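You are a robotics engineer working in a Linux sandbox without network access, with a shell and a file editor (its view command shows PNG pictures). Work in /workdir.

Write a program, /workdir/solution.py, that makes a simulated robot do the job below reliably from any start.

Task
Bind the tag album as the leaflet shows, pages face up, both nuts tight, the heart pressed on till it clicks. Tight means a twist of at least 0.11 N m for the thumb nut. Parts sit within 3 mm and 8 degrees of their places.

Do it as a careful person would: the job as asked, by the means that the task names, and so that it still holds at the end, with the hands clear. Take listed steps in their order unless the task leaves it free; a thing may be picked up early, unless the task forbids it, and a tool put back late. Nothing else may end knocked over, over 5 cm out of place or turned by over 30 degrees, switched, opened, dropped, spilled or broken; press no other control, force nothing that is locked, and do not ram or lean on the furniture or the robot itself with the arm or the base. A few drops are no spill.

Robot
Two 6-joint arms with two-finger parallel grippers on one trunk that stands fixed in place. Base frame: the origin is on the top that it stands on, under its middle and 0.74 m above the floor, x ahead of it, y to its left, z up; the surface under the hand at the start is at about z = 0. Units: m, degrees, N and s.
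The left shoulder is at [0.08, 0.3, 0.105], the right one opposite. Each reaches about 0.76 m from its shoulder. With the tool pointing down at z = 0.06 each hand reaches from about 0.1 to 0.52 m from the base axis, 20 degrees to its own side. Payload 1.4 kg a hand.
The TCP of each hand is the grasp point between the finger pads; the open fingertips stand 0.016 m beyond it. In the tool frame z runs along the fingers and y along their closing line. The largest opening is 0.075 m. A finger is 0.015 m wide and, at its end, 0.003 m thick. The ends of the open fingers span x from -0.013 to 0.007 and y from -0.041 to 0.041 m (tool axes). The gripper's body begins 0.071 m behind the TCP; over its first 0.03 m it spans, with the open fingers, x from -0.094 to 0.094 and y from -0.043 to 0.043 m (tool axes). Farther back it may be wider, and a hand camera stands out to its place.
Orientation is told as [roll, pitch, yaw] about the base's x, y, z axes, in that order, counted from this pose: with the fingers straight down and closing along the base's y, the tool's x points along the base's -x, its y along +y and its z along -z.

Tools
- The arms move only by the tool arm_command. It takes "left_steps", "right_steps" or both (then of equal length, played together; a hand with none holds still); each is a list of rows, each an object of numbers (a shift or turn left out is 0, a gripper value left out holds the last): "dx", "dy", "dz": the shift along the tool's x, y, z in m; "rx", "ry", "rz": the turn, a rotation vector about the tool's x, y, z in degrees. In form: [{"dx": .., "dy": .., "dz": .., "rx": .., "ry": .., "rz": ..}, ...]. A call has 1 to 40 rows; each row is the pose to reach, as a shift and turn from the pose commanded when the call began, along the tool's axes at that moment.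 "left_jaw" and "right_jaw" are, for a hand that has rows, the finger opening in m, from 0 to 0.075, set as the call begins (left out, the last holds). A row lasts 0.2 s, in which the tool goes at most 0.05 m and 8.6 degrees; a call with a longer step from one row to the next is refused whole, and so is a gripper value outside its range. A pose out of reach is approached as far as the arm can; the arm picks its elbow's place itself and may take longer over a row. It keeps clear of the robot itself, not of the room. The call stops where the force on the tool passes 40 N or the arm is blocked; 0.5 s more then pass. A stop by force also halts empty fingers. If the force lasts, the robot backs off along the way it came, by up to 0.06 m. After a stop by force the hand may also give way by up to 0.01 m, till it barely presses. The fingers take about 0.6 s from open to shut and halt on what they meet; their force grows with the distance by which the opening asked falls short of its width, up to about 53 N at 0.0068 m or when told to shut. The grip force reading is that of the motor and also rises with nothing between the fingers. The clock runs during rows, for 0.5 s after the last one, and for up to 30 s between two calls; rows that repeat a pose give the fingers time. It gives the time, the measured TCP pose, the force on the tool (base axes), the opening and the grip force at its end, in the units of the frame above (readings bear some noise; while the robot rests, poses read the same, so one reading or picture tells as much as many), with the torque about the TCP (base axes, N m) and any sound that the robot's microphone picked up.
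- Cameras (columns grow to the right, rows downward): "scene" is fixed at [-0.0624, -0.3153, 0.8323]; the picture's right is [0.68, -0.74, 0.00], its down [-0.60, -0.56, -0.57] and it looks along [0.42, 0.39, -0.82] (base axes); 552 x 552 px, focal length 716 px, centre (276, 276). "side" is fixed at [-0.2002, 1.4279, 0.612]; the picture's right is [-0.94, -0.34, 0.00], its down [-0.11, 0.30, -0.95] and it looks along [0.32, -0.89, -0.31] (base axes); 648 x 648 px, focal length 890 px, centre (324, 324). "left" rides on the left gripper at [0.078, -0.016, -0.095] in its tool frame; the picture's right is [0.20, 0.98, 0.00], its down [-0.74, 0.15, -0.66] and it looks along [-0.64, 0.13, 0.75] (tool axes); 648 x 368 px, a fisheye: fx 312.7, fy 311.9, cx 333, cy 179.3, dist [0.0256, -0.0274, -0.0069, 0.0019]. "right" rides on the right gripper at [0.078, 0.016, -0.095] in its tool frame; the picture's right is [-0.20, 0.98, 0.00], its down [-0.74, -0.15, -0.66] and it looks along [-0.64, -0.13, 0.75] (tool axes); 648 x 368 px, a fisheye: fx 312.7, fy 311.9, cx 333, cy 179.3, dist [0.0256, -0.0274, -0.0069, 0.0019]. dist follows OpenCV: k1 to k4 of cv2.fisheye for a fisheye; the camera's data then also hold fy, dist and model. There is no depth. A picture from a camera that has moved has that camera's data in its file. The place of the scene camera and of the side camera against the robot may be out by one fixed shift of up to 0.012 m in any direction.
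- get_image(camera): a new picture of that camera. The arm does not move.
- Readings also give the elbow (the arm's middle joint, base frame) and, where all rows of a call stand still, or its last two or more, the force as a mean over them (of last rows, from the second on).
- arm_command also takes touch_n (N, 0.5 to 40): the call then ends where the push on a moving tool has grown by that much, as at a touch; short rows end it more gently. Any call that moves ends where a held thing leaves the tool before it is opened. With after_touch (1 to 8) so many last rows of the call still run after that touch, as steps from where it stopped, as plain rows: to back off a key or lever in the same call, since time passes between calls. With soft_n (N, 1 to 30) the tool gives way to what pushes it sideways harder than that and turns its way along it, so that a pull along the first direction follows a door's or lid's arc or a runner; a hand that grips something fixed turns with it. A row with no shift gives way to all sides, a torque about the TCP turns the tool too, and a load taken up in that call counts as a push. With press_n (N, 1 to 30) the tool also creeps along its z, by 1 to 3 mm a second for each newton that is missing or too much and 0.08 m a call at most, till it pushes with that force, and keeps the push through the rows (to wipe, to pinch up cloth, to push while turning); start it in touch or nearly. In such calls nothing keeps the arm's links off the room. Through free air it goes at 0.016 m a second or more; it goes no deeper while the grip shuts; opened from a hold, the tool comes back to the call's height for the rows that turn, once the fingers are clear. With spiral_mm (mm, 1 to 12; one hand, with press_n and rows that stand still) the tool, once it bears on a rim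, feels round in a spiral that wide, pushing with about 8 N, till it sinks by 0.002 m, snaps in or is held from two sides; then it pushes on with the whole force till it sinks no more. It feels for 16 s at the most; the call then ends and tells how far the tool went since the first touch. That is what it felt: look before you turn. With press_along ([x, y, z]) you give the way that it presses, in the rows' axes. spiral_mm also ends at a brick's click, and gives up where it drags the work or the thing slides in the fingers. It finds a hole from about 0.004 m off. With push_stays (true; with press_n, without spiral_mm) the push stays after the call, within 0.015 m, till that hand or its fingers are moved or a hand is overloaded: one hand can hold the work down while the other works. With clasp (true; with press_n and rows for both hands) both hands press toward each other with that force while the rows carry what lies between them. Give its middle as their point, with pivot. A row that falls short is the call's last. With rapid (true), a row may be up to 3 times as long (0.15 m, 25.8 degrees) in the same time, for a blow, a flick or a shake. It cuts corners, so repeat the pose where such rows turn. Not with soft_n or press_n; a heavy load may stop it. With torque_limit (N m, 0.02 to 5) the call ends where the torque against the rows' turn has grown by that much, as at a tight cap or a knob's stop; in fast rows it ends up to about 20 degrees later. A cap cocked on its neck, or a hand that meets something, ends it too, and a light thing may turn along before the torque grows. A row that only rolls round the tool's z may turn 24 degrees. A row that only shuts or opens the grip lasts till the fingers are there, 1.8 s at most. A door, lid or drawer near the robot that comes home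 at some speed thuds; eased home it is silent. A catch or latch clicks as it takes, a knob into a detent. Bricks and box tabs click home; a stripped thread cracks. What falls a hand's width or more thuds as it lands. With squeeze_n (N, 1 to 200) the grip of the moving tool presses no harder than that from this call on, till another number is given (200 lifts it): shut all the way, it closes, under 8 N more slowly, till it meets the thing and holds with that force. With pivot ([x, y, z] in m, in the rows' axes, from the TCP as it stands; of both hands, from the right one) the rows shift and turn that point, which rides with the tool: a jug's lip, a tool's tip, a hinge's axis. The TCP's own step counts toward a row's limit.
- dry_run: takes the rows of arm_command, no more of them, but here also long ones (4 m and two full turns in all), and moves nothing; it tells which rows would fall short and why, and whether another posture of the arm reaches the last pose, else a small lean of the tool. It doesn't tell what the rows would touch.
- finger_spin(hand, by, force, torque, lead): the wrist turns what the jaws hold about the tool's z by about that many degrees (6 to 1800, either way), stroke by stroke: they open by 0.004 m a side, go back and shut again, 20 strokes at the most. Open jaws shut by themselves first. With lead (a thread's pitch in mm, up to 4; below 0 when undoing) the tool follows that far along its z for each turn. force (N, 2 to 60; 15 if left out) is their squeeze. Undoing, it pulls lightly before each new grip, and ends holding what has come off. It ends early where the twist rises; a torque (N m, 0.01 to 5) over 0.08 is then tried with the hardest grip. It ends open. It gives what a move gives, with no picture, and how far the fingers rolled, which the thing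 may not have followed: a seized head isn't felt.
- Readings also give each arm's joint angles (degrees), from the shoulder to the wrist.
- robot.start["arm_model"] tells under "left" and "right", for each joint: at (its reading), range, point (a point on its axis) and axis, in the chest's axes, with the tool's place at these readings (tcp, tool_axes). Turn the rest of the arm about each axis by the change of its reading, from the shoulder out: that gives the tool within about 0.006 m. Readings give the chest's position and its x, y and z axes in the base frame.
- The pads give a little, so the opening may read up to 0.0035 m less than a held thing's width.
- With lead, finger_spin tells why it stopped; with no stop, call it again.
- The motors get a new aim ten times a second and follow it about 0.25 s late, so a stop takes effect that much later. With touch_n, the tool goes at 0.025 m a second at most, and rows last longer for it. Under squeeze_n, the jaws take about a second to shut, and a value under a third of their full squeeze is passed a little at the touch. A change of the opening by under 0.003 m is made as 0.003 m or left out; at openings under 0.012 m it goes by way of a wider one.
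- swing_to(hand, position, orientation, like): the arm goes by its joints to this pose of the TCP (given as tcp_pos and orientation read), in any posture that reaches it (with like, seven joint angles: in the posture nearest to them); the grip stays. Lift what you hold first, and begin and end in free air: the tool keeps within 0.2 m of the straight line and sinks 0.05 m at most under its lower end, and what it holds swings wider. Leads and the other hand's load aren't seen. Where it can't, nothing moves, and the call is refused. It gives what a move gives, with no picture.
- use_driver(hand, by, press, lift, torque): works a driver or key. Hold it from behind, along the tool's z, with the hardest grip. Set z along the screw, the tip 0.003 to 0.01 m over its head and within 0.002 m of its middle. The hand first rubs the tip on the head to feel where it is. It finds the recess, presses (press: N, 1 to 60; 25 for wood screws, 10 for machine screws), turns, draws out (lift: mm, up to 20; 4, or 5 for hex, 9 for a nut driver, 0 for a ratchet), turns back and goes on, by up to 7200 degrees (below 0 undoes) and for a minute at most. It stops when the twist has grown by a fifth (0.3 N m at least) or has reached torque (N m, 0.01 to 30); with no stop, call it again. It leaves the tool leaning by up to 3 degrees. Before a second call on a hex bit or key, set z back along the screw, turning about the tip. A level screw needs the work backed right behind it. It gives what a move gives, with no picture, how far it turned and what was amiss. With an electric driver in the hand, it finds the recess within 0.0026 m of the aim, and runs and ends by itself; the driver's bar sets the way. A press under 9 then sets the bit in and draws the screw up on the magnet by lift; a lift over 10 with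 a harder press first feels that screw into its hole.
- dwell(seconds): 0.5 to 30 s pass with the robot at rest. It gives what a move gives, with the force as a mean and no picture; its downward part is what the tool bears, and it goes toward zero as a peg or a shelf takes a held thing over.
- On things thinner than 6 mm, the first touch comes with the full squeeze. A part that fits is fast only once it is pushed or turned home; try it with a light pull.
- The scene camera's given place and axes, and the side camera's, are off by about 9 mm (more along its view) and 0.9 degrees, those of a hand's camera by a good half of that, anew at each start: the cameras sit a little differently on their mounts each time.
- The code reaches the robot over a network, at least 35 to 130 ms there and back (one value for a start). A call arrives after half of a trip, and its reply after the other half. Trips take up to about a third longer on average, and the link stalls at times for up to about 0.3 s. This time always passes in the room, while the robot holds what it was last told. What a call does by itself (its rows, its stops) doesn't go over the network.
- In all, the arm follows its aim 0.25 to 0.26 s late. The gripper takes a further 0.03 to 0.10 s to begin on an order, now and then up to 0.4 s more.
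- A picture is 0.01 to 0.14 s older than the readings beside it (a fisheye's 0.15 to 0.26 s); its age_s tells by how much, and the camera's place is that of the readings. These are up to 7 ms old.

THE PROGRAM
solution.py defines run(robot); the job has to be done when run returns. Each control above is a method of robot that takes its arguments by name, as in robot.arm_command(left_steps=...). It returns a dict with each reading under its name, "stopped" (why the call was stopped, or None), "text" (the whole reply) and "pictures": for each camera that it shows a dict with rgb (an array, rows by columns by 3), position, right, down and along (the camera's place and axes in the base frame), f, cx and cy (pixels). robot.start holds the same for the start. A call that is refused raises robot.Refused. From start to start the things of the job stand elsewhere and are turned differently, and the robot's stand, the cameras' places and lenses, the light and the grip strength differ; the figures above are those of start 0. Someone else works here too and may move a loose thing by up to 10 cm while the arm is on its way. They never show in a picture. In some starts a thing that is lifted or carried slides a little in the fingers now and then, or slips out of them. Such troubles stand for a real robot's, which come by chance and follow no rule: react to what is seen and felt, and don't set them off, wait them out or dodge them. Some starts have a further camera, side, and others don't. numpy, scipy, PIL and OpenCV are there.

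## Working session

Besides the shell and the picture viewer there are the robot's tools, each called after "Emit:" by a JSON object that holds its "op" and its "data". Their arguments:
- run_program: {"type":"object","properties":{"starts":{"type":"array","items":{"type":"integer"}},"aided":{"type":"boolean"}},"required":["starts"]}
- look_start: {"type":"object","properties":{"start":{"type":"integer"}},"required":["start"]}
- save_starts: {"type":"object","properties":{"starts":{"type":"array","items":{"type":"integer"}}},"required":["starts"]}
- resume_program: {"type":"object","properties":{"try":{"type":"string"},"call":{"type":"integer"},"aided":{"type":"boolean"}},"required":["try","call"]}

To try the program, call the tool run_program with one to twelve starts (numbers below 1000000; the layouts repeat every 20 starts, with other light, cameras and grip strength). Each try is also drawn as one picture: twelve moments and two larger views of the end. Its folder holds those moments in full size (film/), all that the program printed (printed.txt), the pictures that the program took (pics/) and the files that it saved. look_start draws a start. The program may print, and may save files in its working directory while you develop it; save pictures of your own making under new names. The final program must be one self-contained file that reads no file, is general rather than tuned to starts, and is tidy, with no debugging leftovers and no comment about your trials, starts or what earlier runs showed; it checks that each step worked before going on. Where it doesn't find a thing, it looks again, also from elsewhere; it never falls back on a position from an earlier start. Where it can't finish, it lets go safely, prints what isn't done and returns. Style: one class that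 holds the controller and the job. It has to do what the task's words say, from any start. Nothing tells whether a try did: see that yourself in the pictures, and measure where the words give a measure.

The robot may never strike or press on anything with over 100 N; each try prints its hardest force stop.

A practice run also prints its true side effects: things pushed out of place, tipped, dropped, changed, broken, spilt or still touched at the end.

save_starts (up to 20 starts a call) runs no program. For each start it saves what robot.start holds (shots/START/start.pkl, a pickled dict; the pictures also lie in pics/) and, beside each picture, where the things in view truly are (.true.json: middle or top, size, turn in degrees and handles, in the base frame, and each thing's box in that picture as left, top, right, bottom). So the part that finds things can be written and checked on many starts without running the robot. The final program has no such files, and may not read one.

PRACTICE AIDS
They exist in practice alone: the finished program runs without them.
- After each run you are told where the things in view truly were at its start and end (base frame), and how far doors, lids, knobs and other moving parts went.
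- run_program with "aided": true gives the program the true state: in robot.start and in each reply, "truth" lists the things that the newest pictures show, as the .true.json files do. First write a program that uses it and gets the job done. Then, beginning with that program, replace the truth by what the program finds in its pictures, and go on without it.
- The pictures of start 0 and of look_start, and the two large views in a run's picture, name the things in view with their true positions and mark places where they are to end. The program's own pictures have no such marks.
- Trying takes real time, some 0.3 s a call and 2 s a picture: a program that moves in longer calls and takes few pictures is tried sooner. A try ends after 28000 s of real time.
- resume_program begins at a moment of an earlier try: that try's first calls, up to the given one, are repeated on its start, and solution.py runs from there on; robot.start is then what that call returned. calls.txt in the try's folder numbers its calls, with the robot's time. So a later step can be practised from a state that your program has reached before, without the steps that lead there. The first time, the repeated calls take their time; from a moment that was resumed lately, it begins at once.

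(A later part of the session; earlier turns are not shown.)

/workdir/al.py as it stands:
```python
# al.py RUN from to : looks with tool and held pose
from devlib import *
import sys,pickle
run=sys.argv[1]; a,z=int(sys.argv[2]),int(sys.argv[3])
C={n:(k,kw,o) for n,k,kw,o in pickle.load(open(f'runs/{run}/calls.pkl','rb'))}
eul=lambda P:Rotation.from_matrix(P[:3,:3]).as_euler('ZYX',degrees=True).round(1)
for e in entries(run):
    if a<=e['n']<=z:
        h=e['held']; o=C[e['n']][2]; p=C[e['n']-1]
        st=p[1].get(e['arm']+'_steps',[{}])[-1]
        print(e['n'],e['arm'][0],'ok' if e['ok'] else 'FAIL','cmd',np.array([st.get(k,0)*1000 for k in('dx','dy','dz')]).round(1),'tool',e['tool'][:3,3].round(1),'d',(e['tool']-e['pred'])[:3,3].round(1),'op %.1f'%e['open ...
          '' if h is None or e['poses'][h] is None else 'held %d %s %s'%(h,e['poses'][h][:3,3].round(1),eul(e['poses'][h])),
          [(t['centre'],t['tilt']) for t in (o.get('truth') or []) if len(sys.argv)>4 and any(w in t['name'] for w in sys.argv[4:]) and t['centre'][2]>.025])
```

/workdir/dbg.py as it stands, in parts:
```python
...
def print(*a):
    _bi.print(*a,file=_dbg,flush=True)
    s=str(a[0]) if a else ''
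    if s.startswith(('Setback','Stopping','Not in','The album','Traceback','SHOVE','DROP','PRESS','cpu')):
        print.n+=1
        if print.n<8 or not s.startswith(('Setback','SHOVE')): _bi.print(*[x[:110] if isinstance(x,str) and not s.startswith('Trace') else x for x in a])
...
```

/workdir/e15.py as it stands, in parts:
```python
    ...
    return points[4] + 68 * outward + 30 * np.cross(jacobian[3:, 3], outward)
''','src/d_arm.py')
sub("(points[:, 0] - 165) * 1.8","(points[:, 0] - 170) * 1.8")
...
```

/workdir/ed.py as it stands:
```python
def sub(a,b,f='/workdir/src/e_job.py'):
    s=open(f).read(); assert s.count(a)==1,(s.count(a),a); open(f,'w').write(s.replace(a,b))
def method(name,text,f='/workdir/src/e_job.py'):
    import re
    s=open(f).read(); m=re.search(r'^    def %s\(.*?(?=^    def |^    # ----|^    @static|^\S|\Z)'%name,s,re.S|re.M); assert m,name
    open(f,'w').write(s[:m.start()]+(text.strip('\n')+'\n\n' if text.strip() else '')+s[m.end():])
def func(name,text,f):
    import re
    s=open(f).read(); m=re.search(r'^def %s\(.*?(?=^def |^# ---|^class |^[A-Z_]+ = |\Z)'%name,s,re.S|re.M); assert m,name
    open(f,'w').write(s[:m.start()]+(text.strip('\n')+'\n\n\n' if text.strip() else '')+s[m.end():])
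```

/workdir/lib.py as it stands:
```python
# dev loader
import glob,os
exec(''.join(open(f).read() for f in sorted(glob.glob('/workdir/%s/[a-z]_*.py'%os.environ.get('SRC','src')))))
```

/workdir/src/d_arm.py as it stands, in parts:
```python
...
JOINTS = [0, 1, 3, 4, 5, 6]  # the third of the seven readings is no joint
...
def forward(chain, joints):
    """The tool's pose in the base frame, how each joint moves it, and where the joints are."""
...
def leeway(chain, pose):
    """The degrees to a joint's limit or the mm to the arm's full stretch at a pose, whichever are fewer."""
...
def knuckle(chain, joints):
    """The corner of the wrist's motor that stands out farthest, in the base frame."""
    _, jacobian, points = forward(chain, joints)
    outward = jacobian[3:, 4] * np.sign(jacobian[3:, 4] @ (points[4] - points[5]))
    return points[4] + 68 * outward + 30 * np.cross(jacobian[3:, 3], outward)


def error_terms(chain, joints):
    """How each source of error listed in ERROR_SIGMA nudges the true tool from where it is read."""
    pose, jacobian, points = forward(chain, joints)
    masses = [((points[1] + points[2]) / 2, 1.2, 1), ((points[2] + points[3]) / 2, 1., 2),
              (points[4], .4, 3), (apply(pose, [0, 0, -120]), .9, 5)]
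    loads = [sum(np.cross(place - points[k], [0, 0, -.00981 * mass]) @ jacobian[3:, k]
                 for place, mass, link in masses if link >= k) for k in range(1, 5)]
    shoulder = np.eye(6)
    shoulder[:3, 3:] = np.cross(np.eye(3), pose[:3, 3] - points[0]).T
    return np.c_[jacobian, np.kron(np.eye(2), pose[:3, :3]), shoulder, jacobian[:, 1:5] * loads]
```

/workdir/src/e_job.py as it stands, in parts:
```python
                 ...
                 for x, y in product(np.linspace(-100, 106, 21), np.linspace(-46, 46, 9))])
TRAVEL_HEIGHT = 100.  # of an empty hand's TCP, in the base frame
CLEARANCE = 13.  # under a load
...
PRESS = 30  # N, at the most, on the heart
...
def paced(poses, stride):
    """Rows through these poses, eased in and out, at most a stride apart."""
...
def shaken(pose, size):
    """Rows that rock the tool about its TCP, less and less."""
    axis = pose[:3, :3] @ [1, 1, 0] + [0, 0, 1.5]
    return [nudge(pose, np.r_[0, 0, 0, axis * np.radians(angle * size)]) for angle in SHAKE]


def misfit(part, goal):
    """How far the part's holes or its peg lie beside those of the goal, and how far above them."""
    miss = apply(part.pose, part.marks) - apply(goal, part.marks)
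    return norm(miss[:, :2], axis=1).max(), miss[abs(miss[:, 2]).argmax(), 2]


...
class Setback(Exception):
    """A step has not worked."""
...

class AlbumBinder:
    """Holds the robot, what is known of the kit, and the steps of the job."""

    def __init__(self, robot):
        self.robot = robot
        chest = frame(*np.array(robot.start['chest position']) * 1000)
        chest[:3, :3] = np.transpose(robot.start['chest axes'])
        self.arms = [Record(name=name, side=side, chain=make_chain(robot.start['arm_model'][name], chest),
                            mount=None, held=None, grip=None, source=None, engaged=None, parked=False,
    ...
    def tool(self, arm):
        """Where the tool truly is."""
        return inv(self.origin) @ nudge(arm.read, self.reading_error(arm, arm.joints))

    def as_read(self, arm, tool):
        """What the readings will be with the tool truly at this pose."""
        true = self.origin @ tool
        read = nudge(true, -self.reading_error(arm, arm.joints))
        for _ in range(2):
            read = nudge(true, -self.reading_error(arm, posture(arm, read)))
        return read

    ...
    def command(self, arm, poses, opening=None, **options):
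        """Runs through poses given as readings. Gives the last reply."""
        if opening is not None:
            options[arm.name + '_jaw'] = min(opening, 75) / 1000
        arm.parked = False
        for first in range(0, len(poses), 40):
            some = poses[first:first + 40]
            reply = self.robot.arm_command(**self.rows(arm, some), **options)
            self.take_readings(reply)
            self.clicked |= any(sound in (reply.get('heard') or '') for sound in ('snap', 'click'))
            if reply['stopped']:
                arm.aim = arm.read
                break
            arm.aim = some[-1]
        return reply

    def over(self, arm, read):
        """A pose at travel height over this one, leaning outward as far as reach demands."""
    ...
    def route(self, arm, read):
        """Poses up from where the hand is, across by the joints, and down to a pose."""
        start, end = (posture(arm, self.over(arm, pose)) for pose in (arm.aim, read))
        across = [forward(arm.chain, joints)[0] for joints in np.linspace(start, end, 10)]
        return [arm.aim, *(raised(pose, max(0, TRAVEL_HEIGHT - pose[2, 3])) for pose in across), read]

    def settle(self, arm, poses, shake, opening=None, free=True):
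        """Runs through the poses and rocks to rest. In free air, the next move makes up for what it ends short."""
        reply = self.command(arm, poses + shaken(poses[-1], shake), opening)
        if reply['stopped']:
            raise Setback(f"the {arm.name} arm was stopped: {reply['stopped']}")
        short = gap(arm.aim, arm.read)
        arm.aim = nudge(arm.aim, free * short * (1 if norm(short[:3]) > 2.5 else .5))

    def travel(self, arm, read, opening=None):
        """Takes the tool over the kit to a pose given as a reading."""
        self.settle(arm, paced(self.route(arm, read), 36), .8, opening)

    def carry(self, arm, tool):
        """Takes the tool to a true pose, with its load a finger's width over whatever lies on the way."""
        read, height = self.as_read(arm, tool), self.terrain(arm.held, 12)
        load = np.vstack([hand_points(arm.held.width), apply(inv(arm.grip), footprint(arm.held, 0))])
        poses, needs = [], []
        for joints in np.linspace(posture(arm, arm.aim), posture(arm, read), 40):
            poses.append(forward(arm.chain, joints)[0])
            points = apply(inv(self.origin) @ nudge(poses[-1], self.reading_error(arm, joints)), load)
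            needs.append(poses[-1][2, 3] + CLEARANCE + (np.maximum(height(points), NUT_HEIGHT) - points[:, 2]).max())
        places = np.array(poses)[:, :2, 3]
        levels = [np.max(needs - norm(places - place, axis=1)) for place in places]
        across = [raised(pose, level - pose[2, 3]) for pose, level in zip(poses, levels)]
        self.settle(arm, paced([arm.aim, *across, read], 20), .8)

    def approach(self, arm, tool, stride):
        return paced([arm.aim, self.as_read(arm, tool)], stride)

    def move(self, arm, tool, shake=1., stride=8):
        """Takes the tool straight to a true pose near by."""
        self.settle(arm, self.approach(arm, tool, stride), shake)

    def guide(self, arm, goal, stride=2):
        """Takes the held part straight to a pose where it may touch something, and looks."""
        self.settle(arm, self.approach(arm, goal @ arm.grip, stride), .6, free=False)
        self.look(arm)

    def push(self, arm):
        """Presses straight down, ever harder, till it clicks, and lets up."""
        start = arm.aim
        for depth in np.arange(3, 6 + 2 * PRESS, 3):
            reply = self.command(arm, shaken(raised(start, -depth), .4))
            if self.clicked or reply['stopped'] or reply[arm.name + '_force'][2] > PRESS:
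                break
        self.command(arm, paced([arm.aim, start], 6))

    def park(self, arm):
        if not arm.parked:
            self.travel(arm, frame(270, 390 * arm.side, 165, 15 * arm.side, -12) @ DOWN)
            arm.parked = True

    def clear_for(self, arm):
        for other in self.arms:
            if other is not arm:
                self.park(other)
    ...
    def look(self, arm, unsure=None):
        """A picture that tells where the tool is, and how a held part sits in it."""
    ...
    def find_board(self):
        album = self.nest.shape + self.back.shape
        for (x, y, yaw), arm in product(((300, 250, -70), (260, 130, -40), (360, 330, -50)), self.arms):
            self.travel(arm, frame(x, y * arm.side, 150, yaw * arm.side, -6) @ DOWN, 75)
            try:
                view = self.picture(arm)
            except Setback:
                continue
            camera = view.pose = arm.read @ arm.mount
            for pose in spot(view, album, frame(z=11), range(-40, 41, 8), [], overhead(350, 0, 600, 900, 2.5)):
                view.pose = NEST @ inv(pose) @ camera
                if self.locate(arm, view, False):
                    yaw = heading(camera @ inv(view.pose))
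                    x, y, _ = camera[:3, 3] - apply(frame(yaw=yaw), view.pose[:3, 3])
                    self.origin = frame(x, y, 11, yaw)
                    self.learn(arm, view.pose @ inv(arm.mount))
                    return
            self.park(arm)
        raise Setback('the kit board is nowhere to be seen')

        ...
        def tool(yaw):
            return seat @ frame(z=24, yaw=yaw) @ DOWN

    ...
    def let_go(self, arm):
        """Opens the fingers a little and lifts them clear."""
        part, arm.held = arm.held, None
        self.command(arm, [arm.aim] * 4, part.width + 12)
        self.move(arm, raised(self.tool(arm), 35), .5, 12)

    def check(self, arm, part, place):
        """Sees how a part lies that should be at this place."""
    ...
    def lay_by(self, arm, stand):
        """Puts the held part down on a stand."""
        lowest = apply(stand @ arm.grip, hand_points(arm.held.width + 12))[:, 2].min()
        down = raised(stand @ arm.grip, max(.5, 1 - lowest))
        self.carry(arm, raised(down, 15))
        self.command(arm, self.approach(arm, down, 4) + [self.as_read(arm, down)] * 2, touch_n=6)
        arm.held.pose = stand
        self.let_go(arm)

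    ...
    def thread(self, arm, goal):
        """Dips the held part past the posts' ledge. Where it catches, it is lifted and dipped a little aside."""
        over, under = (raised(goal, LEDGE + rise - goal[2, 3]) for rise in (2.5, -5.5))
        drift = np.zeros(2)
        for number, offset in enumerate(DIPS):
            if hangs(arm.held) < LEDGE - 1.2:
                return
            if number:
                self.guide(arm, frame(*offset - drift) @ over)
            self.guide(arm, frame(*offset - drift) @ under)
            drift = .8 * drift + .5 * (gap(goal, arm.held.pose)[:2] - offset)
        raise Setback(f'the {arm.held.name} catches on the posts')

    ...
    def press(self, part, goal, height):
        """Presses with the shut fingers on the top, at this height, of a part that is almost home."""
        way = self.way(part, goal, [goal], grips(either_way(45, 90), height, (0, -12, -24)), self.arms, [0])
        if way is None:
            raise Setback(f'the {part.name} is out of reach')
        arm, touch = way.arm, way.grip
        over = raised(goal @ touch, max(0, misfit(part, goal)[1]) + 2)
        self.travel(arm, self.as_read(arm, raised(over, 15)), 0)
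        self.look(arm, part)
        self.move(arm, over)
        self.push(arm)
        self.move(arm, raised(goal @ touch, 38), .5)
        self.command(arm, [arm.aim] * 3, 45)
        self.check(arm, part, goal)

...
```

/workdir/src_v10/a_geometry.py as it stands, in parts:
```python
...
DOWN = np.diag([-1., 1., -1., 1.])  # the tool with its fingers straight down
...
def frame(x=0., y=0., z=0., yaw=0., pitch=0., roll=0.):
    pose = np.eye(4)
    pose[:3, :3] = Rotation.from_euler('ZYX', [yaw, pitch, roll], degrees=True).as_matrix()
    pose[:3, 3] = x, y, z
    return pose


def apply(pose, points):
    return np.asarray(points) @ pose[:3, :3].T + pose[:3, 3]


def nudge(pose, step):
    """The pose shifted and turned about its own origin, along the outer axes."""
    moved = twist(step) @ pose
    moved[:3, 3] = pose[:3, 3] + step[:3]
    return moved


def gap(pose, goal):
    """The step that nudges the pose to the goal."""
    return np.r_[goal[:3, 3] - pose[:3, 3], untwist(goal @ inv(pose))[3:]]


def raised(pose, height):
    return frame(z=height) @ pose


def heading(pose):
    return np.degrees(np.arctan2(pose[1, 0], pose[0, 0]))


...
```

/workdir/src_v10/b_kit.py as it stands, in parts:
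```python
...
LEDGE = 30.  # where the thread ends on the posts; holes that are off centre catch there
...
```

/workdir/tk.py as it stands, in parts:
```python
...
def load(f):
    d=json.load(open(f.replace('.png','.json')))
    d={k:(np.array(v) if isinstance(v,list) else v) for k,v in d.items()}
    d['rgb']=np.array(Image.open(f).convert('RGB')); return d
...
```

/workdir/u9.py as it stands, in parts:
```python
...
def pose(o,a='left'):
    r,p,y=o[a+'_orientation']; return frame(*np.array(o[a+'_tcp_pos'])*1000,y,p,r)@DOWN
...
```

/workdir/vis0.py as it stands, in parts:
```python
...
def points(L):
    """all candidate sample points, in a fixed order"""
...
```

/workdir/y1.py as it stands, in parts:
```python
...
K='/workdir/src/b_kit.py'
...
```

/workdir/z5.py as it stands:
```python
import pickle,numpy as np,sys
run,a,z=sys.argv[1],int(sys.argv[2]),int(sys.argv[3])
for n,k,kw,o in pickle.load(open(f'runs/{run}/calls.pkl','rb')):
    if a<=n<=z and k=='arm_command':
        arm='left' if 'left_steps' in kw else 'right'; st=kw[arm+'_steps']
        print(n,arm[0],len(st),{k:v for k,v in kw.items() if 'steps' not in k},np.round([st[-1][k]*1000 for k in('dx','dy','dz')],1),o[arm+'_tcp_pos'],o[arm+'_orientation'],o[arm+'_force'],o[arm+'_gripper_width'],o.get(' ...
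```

View /workdir/runs/051_start62/film.png

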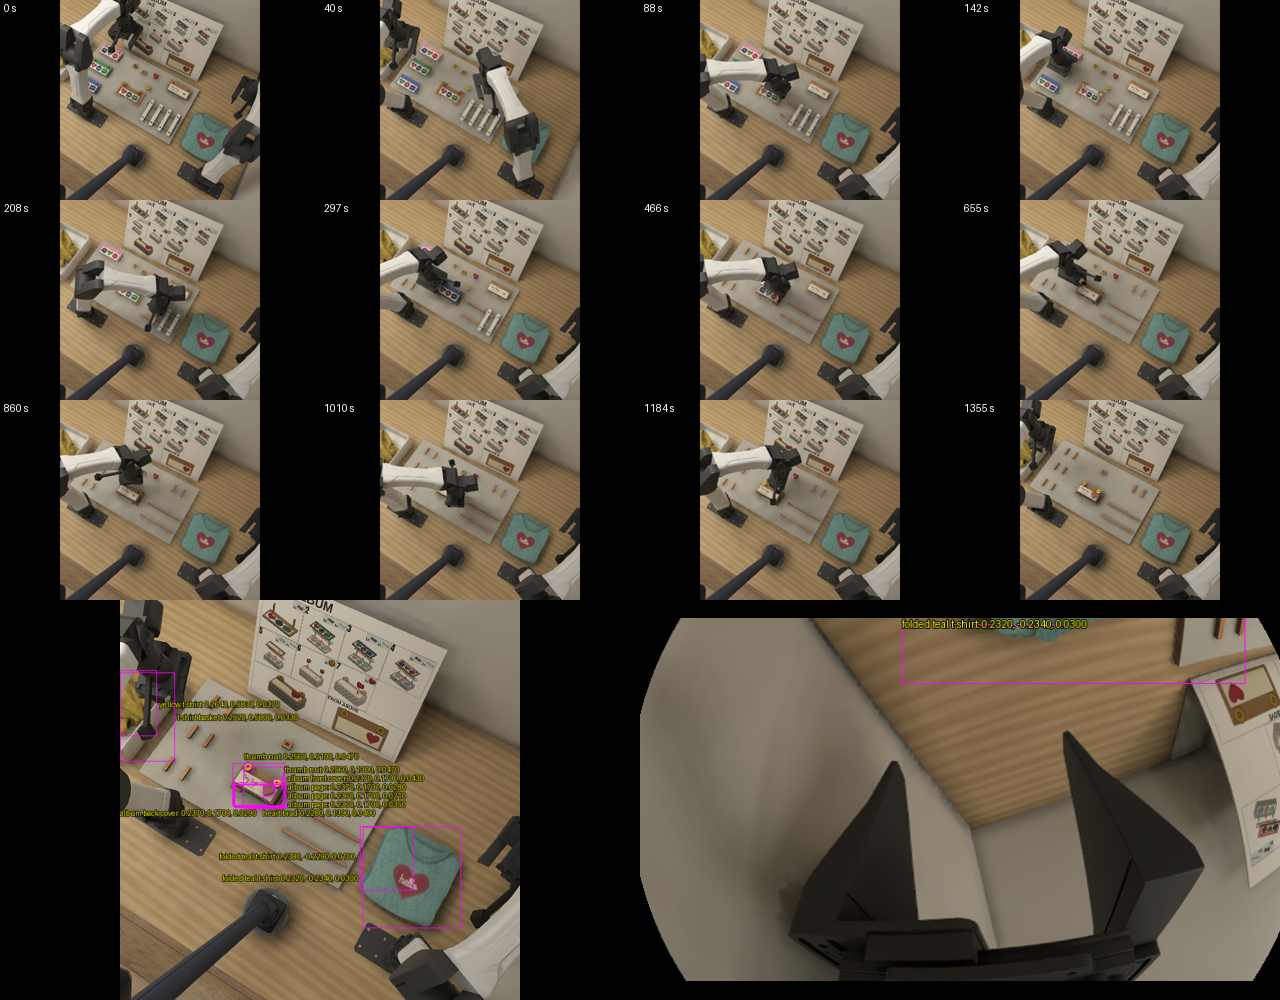

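```bash
cd /workdir; cat > z7.py <<'P'
from devlib import *
for run in ['051_start62','048_start42','048_start22','051_start59','044_start39','051_start61','059_start65','059_start72','059_start74','051_start71']:
    S=pickle.load(open(f'runs/{run}/state.pkl','rb')); C=pickle.load(open(f'runs/{run}/calls.pkl','rb')); a=S['arms'][1]; O=S['origin']
    for n,k,kw,o in [c for c in C if c[1]=='arm_command' and 'right_steps' in c[2]]:
        if o['right_tcp_pos'][1]<-.34:
            j=np.radians(o['right_joint angles'])[JOINTS]; K=knuckle(a.chain,j)
            print(run,n,'origin',O[:2,3].round(),round(heading(O),1),'tcp',o['right_tcp_pos'],'j1',o['right_joint angles'][0],'knuckle',K.round(),apply(inv(O),K).round(),o['right_force'],'leant' in o['text'])
            break
P
python z7.py; python - <<'P'
from PIL import Image
import numpy as np,glob
o=[]
for s in (2,19,1,5,14,15):
    f=f'/workdir/shots/{s}/pics/000_right.png'; o.append(np.array(Image.open(f).convert('RGB').resize((486,276))))
Image.fromarray(np.vstack([np.hstack(o[:3]),np.hstack(o[3:])])).save('/workdir/v/a.png')
P
```

```text
051_start62 3 origin [273. 172.] -2.3 tcp [0.2888, -0.3619, 0.1617] j1 -19.3 knuckle [ 394. -417.  327.] [ 144. -584.  316.] [5.8, 11.3, -0.6] True
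048_start42 3 origin [273. 171.] -2.2 tcp [0.287, -0.3617, 0.1623] j1 -19.3 knuckle [ 393. -417.  327.] [ 142. -583.  316.] [7.1, 11.7, -1.1] True
048_start22 3 origin [273. 172.] -2.6 tcp [0.2869, -0.361, 0.1633] j1 -19.4 knuckle [ 392. -417.  328.] [ 146. -583.  317.] [5.7, 11.9, -2.0] True
051_start59 3 origin [321. 169.] -0.8 tcp [0.2837, -0.3646, 0.1623] j1 -20.1 knuckle [ 390. -421.  326.] [  77. -589.  315.] [6.0, 10.0, -1.9] False
044_start39 3 origin [321. 170.] -0.5 tcp [0.2836, -0.3646, 0.1627] j1 -20.1 knuckle [ 390. -421.  326.] [  75. -590.  315.] [4.8, 9.6, -1.8] True
051_start61 3 origin [324. 120.] -2.7 tcp [0.2702, -0.3905, 0.1648] j1 -23.0 knuckle [ 380. -436.  330.] [  83. -552.  319.] [-0.3, -0.3, 0.3] False
059_start65 3 origin [271. 115.] 3.9 tcp [0.2704, -0.3904, 0.1648] j1 -22.8 knuckle [ 382. -435.  329.] [  73. -557.  318.] [1.4, -0.5, 0.3] False
059_start72 3 origin [269. 119.] -1.8 tcp [0.2701, -0.3894, 0.1655] j1 -23.0 knuckle [ 380. -436.  330.] [ 129. -551.  319.] [0.3, -0.9, 1.8] False
059_start74 3 origin [362. 113.] -3.5 tcp [0.2698, -0.3892, 0.1639] j1 -22.8 knuckle [ 381. -435.  328.] [  53. -546.  317.] [0.7, 0.3, -0.3] False
051_start71 3 origin [382. 128.] 3.9 tcp [0.2705, -0.39, 0.1652] j1 -22.9 knuckle [ 381. -436.  330.] [ -39. -563.  319.] [0.3, -0.2, 0.9] False
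```

View /workdir/v/a.png

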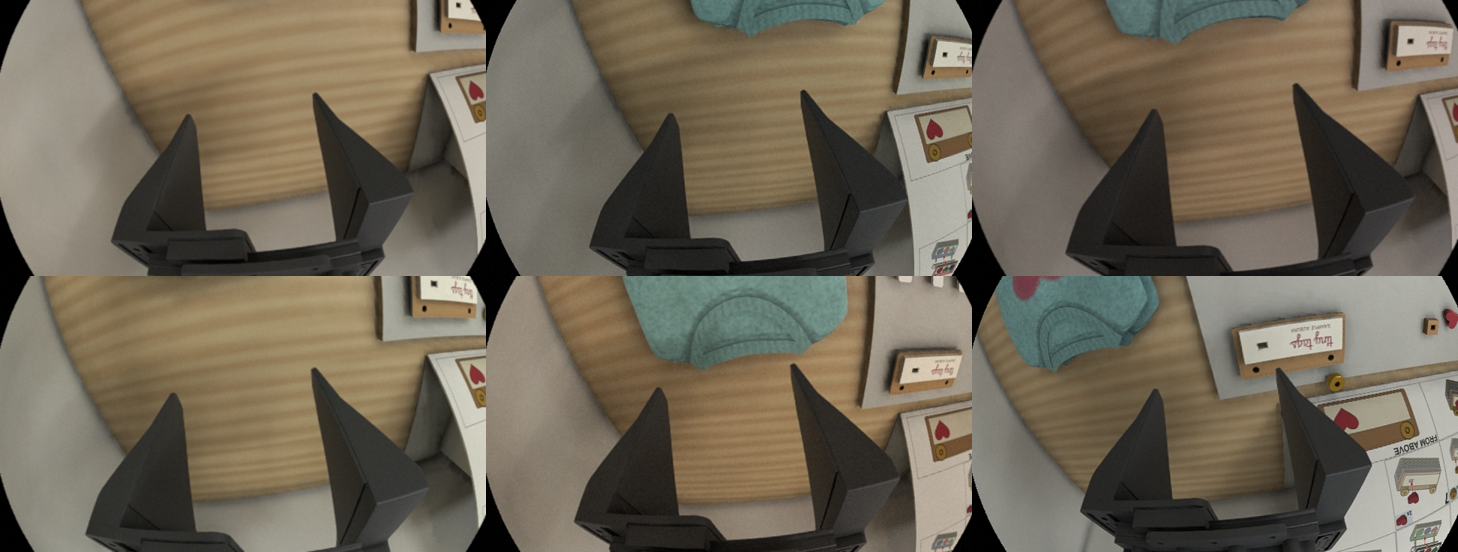

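```bash
cd /workdir; cat > e17.py <<'P'
from ed import *
sub('''def error_terms(chain, joints):''','''def eased(chain, pose):
    """The pose, leaning outward as far as reach demands."""
    outward = (pose[:3, 3] - chain.points[0]) * [1, 1, 0]
    axis = np.cross(outward, [0, 0, 1]) / norm(outward)
    leanings = (nudge(pose, np.r_[0, 0, 0, axis * np.radians(lean)]) for lean in range(0, 40, 2))
    return next((leaning for leaning in leanings if leeway(chain, leaning) > 2), pose)


def error_terms(chain, joints):''','src/d_arm.py')
method('over','')
sub('''class AlbumBinder:''','''def over(arm, read):
    """A pose at travel height over this one."""
    return eased(arm.chain, raised(read, max(0, TRAVEL_HEIGHT - read[2, 3])))


class AlbumBinder:''')
s=open('src/e_job.py').read().replace('self.over(','over('); open('src/e_job.py','w').write(s)
sub('''        across = [forward(arm.chain, joints)[0] for joints in np.linspace(start, end, 10)]
        return [arm.aim, *(raised(pose, max(0, TRAVEL_HEIGHT - pose[2, 3])) for pose in across), read]
''','''        return [arm.aim, *(over(arm, forward(arm.chain, joints)[0]) for joints in np.linspace(start, end, 10)), read]
''')
sub("across = [raised(pose, level - pose[2, 3]) for pose, level in zip(poses, levels)]","across = [eased(arm.chain, raised(pose, level - pose[2, 3])) for pose, level in zip(poses, levels)]")
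sub('''            if reply['stopped']:
                arm.aim = arm.read
                break
''','''            if reply['stopped'] or 'out of reach' in reply['text']:
                arm.aim = arm.read
                break
''')
sub('''        short = gap(arm.aim, arm.read)
''','''        if norm(gap(poses[-1], arm.read)[:3]) > 25:
            raise Setback(f'the {arm.name} arm has fallen short')
        short = gap(arm.aim, arm.read)
''')
method('push','''
    def push(self, arm):
        """Presses straight down, ever harder, till it clicks. Lets up, but not so far as to lift what is held."""
        start = arm.aim
        for depth in np.arange(3, 6 + 2 * PRESS, 3):
            reply = self.command(arm, shaken(raised(start, -depth), .4))
            if self.clicked or reply['stopped'] or reply[arm.name + '_force'][2] > PRESS:
                break
        self.command(arm, paced([arm.aim, raised(start, -min(depth, 7))], 3))
''')
method('park','''
    def park(self, arm):
        """Takes the arm aside, but keeps it well off the wall."""
        if not arm.parked:
            y = 300 * arm.side if self.origin is None else max(390 * arm.side, self.origin[1, 3] + WALL + 130)
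            self.travel(arm, frame(275, y, 165, (y - 300 * arm.side) / 6, -12) @ DOWN)
            arm.parked = True
''')
sub('''TRAVEL_HEIGHT = 100.''','''WALL = -620.  # the room's wall to the right of the board
TRAVEL_HEIGHT = 100.''')
sub("(360, 330, -50)","(380, 280, -50)")
sub('''        self.command(arm, [arm.aim] * 4, part.width + 12)
        self.move(arm, raised(self.tool(arm), 35), .5, 12)
''','''        self.command(arm, [arm.aim] * 4, part.width + 12)
        self.rise(arm, 35)
''')
sub('''    def guide(self, arm, goal, stride=2):''','''    def rise(self, arm, height):
        self.settle(arm, paced([arm.aim, eased(arm.chain, raised(arm.read, height))], 12), .5)

    def guide(self, arm, goal, stride=2):''')
sub('''                self.move(arm, raised(self.tool(arm), 35), .5, 12)
                return
''','''                self.rise(arm, 35)
                return
''')
sub("        self.move(arm, raised(goal @ touch, 38), .5)\n","        self.rise(arm, 38)\n")
sub('''        self.command(arm, self.approach(arm, down, 4) + [self.as_read(arm, down)] * 2, touch_n=6)
''','''        self.settle(arm, self.approach(arm, down, 4), .5, free=False)
''')
P
python e17.py; grep -n "over = \|over(\|over,\|over)" src/e_job.py; grep -n "self.move(" src/e_job.py; python z5.py 051_start64 606 640 | cut -c1-170; python al.py 051_start64 606 640
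```

```text
214:def over(arm, read):
242:        self.cover = self.sheets[-1]
314:        start, end = (posture(arm, over(arm, pose)) for pose in (arm.aim, read))
315:        return [arm.aim, *(over(arm, forward(arm.chain, joints)[0]) for joints in np.linspace(start, end, 10)), read]
511:            self.travel(arm, over(arm, frame(max(x, 200), y, 135, yaw, np.clip(5 - short / 6, -25, 0)) @ DOWN), 75)
846:    def insert(self, arm, hover, drop, enough):
853:            if misfit(arm.held, hover)[1] < -enough:
861:        over, under = (raised(goal, LEDGE + rise - goal[2, 3]) for rise in (2.5, -5.5))
867:                self.guide(arm, frame(*offset - drift) @ over)
886:        over = raised(goal @ touch, max(0, misfit(part, goal)[1]) + 2)
887:        self.travel(arm, self.as_read(arm, raised(over, 15)), 0)
889:        self.move(arm, over)
970:            hover = raised(goal, POST_TOP + 2.5 - level)
971:            self.bring(arm, hover)
972:            self.insert(arm, hover, 7.2, 4.5)
1029:            self.refit(self.bring(arm, raised(goal, PEG + 6)), self.cover, sigma(1, .3, .3, 1), (4, 3, 2))
1042:    def recover(self):
1055:                self.travel(arm, over(arm, arm.aim))
1062:                    self.recover()
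1076:                self.recover()
720:            self.move(arm, part.pose @ grip, .8)
736:            self.move(arm, raised(tool, rise))
790:                self.move(arm, behind @ way.grip)
792:                self.move(arm, raised(frame(*-shifts[1]) @ self.tool(arm), 30), .5)
839:            self.move(arm, goal @ arm.grip)
856:            self.move(arm, raised(self.tool(arm), 6), .5)
889:        self.move(arm, over)
931:            self.move(arm, tool, .8)
606 l 13 {} [-1.2  0.   2.8] [0.2315, 0.0948, 0.0581] [-0.3, 25.9, 179.1] [-9.8, 2.9, 14.2] 0.0264 None 
607 l 13 {} [-1.2  0.   2.8] [0.2314, 0.0949, 0.0578] [-0.3, 26.4, 178.9] [-10.7, 2.0, 17.4] 0.0264 None 
608 l 13 {} [-1.2  0.   2.8] [0.2315, 0.0948, 0.057] [-0.5, 26.6, 178.8] [-12.3, 3.2, 18.4] 0.0264 None 
609 l 13 {} [-1.2  0.   2.8] [0.2315, 0.0949, 0.0553] [-0.9, 26.9, 178.5] [-12.3, 3.2, 19.2] 0.0264 None 
610 l 13 {} [-1.2  0.   2.8] [0.2317, 0.0948, 0.0546] [-0.9, 27.3, 178.4] [-14.8, 3.6, 21.7] 0.0264 None 
611 l 13 {} [-1.2  0.   2.8] [0.2319, 0.0947, 0.0544] [-1.0, 27.5, 178.3] [-16.9, 3.5, 24.0] 0.0264 None 
612 l 13 {} [-1.2  0.   2.8] [0.2321, 0.0947, 0.0541] [-1.1, 28.2, 178.3] [-18.2, 4.3, 26.6] 0.0264 None 
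613 l 13 {} [-1.2  0.   2.8] [0.2324, 0.0948, 0.054] [-1.2, 28.8, 177.9] [-21.5, 4.3, 28.9] 0.0264 None 
614 l 13 {} [-1.2  0.   2.8] [0.2328, 0.0962, 0.0593] [-1.7, 30.2, 177.5] [-0.8, 2.3, 1.2] 0.0264 None stopped in row 3 (left hand): the force 
615 l 2 {} [-3.   0.1 -1.5] [0.2329, 0.0959, 0.0596] [-0.4, 24.1, 179.9] [-2.0, -0.2, 3.0] 0.0264 None 
616 l 4 {'left_jaw': 0.04} [-0.  0.  0.] [0.2333, 0.0921, 0.0602] [0.9, 23.8, -179.5] [-0.2, -0.8, 1.9] 0.0403 None 
617 l 18 {} [ 18.    3.4 -31.6] [0.234, 0.0911, 0.0894] [1.1, 22.9, -179.1] [0.2, 0.7, 0.0] 0.0403 None 
621 l 40 {'left_jaw': 0.0} [-2.4 -2.8 -9.3] [0.2282, 0.0945, 0.0986] [-0.9, 3.8, 0.2] [0.2, -0.7, 0.5] 0.0 None 
622 l 12 {'left_jaw': 0.0} [-0. -0.  0.] [0.228, 0.0943, 0.0977] [-0.3, 3.3, -0.3] [-0.7, 0.7, 0.9] 0.0 None 
624 l 17 {} [-1.8 -0.7 15.2] [0.2287, 0.0928, 0.0825] [-0.4, 3.2, -0.5] [-0.3, -0.2, -0.4] 0.0 None 
625 l 13 {} [-0.2  0.   3. ] [0.2287, 0.0935, 0.0793] [-0.3, 3.3, -0.4] [0.4, 0.9, -0.3] 0.0 None 
626 l 13 {} [-0.2  0.   3. ] [0.2292, 0.0938, 0.077] [-0.4, 3.3, -0.4] [0.0, -0.4, 0.3] 0.0 None 
627 l 13 {} [-0.2  0.   3. ] [0.2289, 0.0934, 0.0762] [-0.5, 3.3, -0.3] [0.5, -1.1, 2.8] 0.0 None 
628 l 13 {} [-0.2  0.   3. ] [0.2289, 0.0933, 0.076] [-0.7, 3.2, -0.4] [-0.1, 0.3, 3.7] 0.0 None 
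629 l 13 {} [-0.2  0.   3. ] [0.2288, 0.0931, 0.0758] [-1.0, 3.3, -0.3] [1.6, -0.1, 6.0] 0.0 None 
630 l 13 {} [-0.2  0.   3. ] [0.2289, 0.0928, 0.0757] [-1.0, 3.3, -0.4] [0.7, -0.1, 9.5] 0.0 None 
631 l 13 {} [-0.2  0.   3. ] [0.2289, 0.0929, 0.0755] [-1.4, 3.1, -0.4] [0.4, 0.8, 9.1] 0.0 None 
632 l 13 {} [-0.2  0.   3. ] [0.2288, 0.0928, 0.0755] [-1.5, 3.2, -0.3] [0.9, 0.0, 10.6] 0.0 None 
633 l 13 {} [-0.2  0.   3. ] [0.2287, 0.0928, 0.0752] [-1.7, 3.0, -0.4] [2.0, 0.5, 13.4] 0.0 None 
634 l 13 {} [-0.2  0.   3. ] [0.2288, 0.0929, 0.074] [-1.8, 2.9, -0.3] [1.1, 1.8, 15.0] 0.0 snap 
635 l 8 {} [  1.7  -0.2 -30. ] [0.2295, 0.0934, 0.0833] [-1.2, 3.4, -0.3] [-1.3, 1.8, 0.1] 0.0 None 
636 l 20 {} [  1.4   0.5 -31.7] [0.2301, 0.0933, 0.1134] [-0.2, 3.4, -0.2] [-0.2, -0.2, 0.1] 0.0 None 
637 l 3 {'left_jaw': 0.045} [0. 0. 0.] [0.2304, 0.0935, 0.1134] [-0.2, 3.4, -0.1] [0.5, 0.1, 0.3] 0.0447 None 
639 l 28 {} [-36.  296.4 -54.6] [0.2702, 0.3898, 0.1649] [0.1, -11.9, 15.1] [0.2, 0.5, 0.3] 0.0447 None 
618 l ok cmd [ 18.    3.4 -31.6] tool [-42.4 -36.   83.7] d [-1.1 -0.8 -0.2] op 40.3  []
623 l ok cmd [-0. -0.  0.] tool [-45.4 -30.   84.3] d [-1.   0.4 -0. ] op 0.0  []
638 l ok cmd [0. 0. 0.] tool [-43.3 -31.1  99.9] d [-0.2 -0.1 -0.1] op 44.7  []
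```

```bash
cd /workdir; cat > e18.py <<'P'
from ed import *
sub("reply[arm.name + '_force'][2] > PRESS","norm(reply[arm.name + '_force']) > PRESS")
sub("over, under = (raised(goal, LEDGE","high, low = (raised(goal, LEDGE")
sub("frame(*offset - drift) @ over)","frame(*offset - drift) @ high)")
sub("frame(*offset - drift) @ under)","frame(*offset - drift) @ low)")
sub('''        over = raised(goal @ touch, max(0, misfit(part, goal)[1]) + 2)
        self.travel(arm, self.as_read(arm, raised(over, 15)), 0)
        self.look(arm, part)
        self.move(arm, over)
''','''        poised = raised(goal @ touch, max(0, misfit(part, goal)[1]) + 2)
        self.travel(arm, self.as_read(arm, raised(poised, 15)), 0)
        self.look(arm, part)
        self.move(arm, poised)
''')
P
python e18.py; sed -n '/== thumb nut/,$p' runs/059_start63/debug.txt | cut -c1-150 | head -40; python al.py 059_start63 366 412; grep -B3 -A8 "not lie flat" runs/059_start58/debug.txt | cut -c1-150;  python al.py 059_start58 190 235
```

```text
== thumb nut call 224 t 575
  search 227 thumb nut (array([58.84, 91.4 ,  0.  ]), 0, 0, 'rest', 0)
TAKE 236 thumb nut left 36 [ 0. -0. 20.] [-120.    0.    0.] ()
  stroke 346 left 31 z 32.2 free 0.05 [0.12 0.13 0.25]
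  stroke 353 left 31 z 31.8 free 0.05 [0.33 0.32 0.38]
== thumb nut call 357 t 909
  search 360 thumb nut (array([  19.9 , -160.86,    0.  ]), 0, 0, 'rest', 0)
TAKE 369 thumb nut right 36 [ 0. -0. 20.] [-30.   0.   0.] ()
Setback: the thumb nut has shifted in the fingers [381].
LAYBY 381 thumb nut [ 45. -85.   0.] -89.99999999999999
   [383 arm_command] stopped in row 3 (right hand): the force on the tool changed by as much as was asked; the commanded pose now lies on the row's li
  search 387 thumb nut (array([ 46.19, -85.38,   0.  ]), -90, 0, 'rest', 0)
TAKE 396 thumb nut right 36 [ 0. -0. 20.] [-120.    0.    0.] ()
  search 403 thumb nut (array([ 45.27, -85.56,   0.  ]), 0, 0, 'rest', 0)
Setback: the thumb nut has shifted in the fingers [410].
LAYBY 410 thumb nut [ 45. -85.   0.] -89.99999999999999
   [412 arm_command] stopped in row 4 (right hand): the force on the tool changed by as much as was asked; the commanded pose now lies on the row's li
  search 416 thumb nut None
  search 419 thumb nut (array([ 46.24, -85.77,   0.  ]), 0, 0, 'rest', 0)
TAKE 428 thumb nut left 36 [-0.  0. 20.] [-150.    0.    0.] ()
  search 437 thumb nut (array([ 45.35, -85.71,   0.  ]), 0, 0, 'rest', 0)
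  stroke 541 left 31 z 31.8 free 0.05 [0.29 0.14 0.17]
== heart call 545 t 1418
  search 547 heart (array([137.98,  74.44,   5.3 ]), 66, 0, 'rest', 0)
TAKE 551 heart left 43 [-3.8  0.  18.7] [ -0. -39.   0.] ()
LAYBY 558 heart [75.  85.   5.3] 0.0
TAKE 564 heart left 43 [-1.1  0.  19.7] [  0. -26.   0.] ()
   [587 arm_command] None | left joints allow a turn about the tool's z of: [180.0, -70.0] / heard: snap
The album is bound.
cpu 113.649903584 t 1542.6
371 r ok cmd [ 31.8 310.1 103.6] tool [  19.4 -161.4   44.5] d [ 0.5 -0.4 -0.2] op 35.9  []
373 r ok cmd [ 0.1 -1.2 24.7] tool [  19.  -160.9   20.1] d [-0.4 -0.1  0. ] op 35.9  []
376 r ok cmd [  0.5   1.3 -22.3] tool [  19.2 -161.1   42. ] d [ 0.3 -0.3 -0.1] op 19.2 held 14 [  19.9 -161.5   21.7] [ 0.   0.1 -0.1] []
379 r ok cmd [-0.2 -0.4 -6.2] tool [-15.1 -40.3  76.3] d [-0.   0.   0.1] op 19.2 held 14 [-16.  -40.1  56. ] [-0.1  0.2  0.2] []
381 r FAIL cmd [ 0.1  0.3 10. ] tool [-15.4 -40.   67.2] d [-0.4  0.4 -0.1] op 19.2 held 14 [-16.2 -39.9  46.8] [-0. -0.  0.] []
387 r ok cmd [ 43.3  17.5 -55.3] tool [  19.8 -126.6  122.8] d [ 0.4 -0.3 -0.2] op 74.9  []
399 r ok cmd [ 0.  0. -0.] tool [ 46.8 -84.8  46.8] d [0.4 0.  0.4] op 35.9  []
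401 r ok cmd [-0.5  1.9 26.1] tool [ 44.  -86.9  18.3] d [-0.4 -0.3 -0.2] op 35.9  []
403 r ok cmd [ 0.1 -1.  -0.9] tool [ 44.8 -85.9  19.4] d [ 0.  -0.1 -0.1] op 35.9  []
406 r ok cmd [ -0.3  -1.2 -23.1] tool [ 45.1 -85.1  41.6] d [-0.2  0.4  0.1] op 18.7 held 14 [ 45.  -85.2  20.9] [-90.1  -0.1  -0.3] []
408 r ok cmd [-77.5  -8.1 -33.3] tool [-15.6 -40.   76.8] d [ 0.2 -0.2 -0.1] op 18.7 held 14 [-15.5 -40.1  56.1] [-0.2 -0.1 -0.2] []
410 r FAIL cmd [-0.3  0.2  9.9] tool [-16.8 -39.8  66.9] d [-0.5  0.4  0. ] op 18.7 held 14 [-16.9 -39.9  46.2] [ 0.1  0.1 -0.1] []
  dips 4
== spine strip call 186 t 504
TAKE 189 spine strip right 32 [ 0.   0.  17.5] [-90.   0.   0.] ()
Setback: the spine strip does not lie flat on the stack [211].
TAKE 214 spine strip left 32 [-0.  -2.9 18.3] [ 90. -12.   0.] (0,)
  dips 2
== front cover call 231 t 618
TAKE 234 front cover right 72 [ 0.  0. 15.] [90.  0.  0.] ()
  dips 2
== thumb nut call 264 t 703
  search 267 thumb nut (array([62.72, 24.4 ,  0.  ]), 0, 0, 'rest', 0)
TAKE 276 thumb nut left 36 [ 0.  -0.  20.9] [-120.    0.    0.] ()
191 r ok cmd [ 72.5 151.   90.6] tool [ -65.1 -252.9   50.7] d [0.1 0.4 0.4] op 31.5  []
193 r ok cmd [ 1.3 -0.  25.3] tool [ -64.4 -253.3   25.4] d [ 0.  -0.3 -0. ] op 31.5  []
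196 r ok cmd [ -1.3  -0.4 -22. ] tool [ -64.3 -253.6   47.6] d [ 0.2 -0.3  0.2] op 15.3 held 8 [ -65.2 -253.4   31.2] [89.7  0.3  0.1] []
198 r ok cmd [-70.1 262.6 -20.4] tool [-16.    0.7  65.7] d [-0.2  0.5  0.2] op 15.3 held 8 [-16.4  -0.2  49.3] [179.9  -1.1   0.1] []
200 r ok cmd [0.3 0.3 9.7] tool [-16.1   0.6  54.8] d [ 0.8 -0.7  0.1] op 15.3 held 8 [-16.3  -0.4  38.4] [180.   -0.6   0.2] []
202 r ok cmd [-0.6  0.3 -0.7] tool [-16.    1.3  54.9] d [-0.4  0.2 -0.2] op 15.3 held 8 [-16.1   0.3  38.6] [180.   -0.8   0.2] []
204 r ok cmd [0.5 0.3 6.4] tool [-16.4   0.8  49.4] d [-0.4  0.2 -0. ] op 15.3 held 8 [-16.3  -0.3  33.3] [179.8  -0.1   0.3] []
206 r ok cmd [0.4 0.2 8.1] tool [-16.1   1.2  42.3] d [-0.6  0.5 -0.2] op 15.3 held 8 [-15.9   0.5  25.9] [-179.8   -0.5   -0.4] []
208 r ok cmd [ 0.5 -0.9 -7. ] tool [-15.9  -0.1  47.6] d [ 0.2 -0.2  0.3] op 15.3 held 8 [-15.5  -1.   30.9] [-179.9   -0.2   -0.2] []
211 r ok cmd [  0.2  -2.6 -35.3] tool [-16.1  -0.7  83.9] d [ 0.5 -0.1  0. ] op 28.3  []
216 l ok cmd [  69.4 -358.8   69.7] tool [-13.9   5.   72.4] d [ 1.   1.  -0.4] op 32.8  []
218 l ok cmd [ 2.6  0.3 24.4] tool [-15.8   1.7  48.9] d [-0.9 -0.1  0. ] op 32.8  []
220 l ok cmd [-0. -0. -0.] tool [-16.    1.7  48.8] d [0.  0.1 0. ] op 15.1 held 8 [-16.4  -1.2  30.1] [180.   -2.7   0.4] []
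222 l ok cmd [ 2.1 -0.   5.4] tool [-16.3   1.8  48.5] d [ 0.1 -0.   0.4] op 15.1 held 8 [-15.8  -1.1  29.8] [179.9   0.    0.4] []
224 l ok cmd [-0.8 -0.8 -7.5] tool [-16.5   3.1  51.1] d [ 0.3 -0.3 -0.2] op 15.1 held 8 [-15.9   0.5  32.3] [-180.    -0.7   -0.3] []
226 l ok cmd [ 1.7 -0.4  7.8] tool [-16.7   2.7  42.7] d [ 0.5  0.3 -0.1] op 15.1 held 8 [-15.9  -0.   23.9] [179.9  -0.    0. ] []
228 l ok cmd [-1.7  0.1 -4.9] tool [-17.1   2.6  47.9] d [-0.1 -0.4  0. ] op 15.1 held 8 [-16.3  -0.1  29.2] [179.9   0.1  -0.1] []
231 l ok cmd [ -6.8   0.2 -34.4] tool [-17.    2.5  82.7] d [ 0.2 -0.3  0. ] op 28.1  []
```

```bash
cd /workdir; cat show2.py; python show2.py 059_start63 14 376 379 381 408 410
```

```text
# show2.py RUN thing_index n n ... : close-ups (raw and overlay) around one thing or the tool
from devlib import *
import sys
run=sys.argv[1]; ti=int(sys.argv[2]); ns=list(map(int,sys.argv[3:])); E={e['n']:e for e in entries(run)}; o=[]
for n in [n for n in ns if n in E]:
    e=E[n]; v=getview(run,e); b=things(e); t=b.things[ti]
    X=apply(t.pose,[0,0,5]) if t.pose is not None else apply(e['tool'],[0,0,14])
    for im,s in ((None,1),(overlay(v.rgb,v,b.known(),3),3)):
        c=crop(v,X,62,372,im,s).copy(); cv2.putText(c,str(n),(5,20),0,.7,(255,0,0),2); o.append(c)
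sheet(o,4)
```

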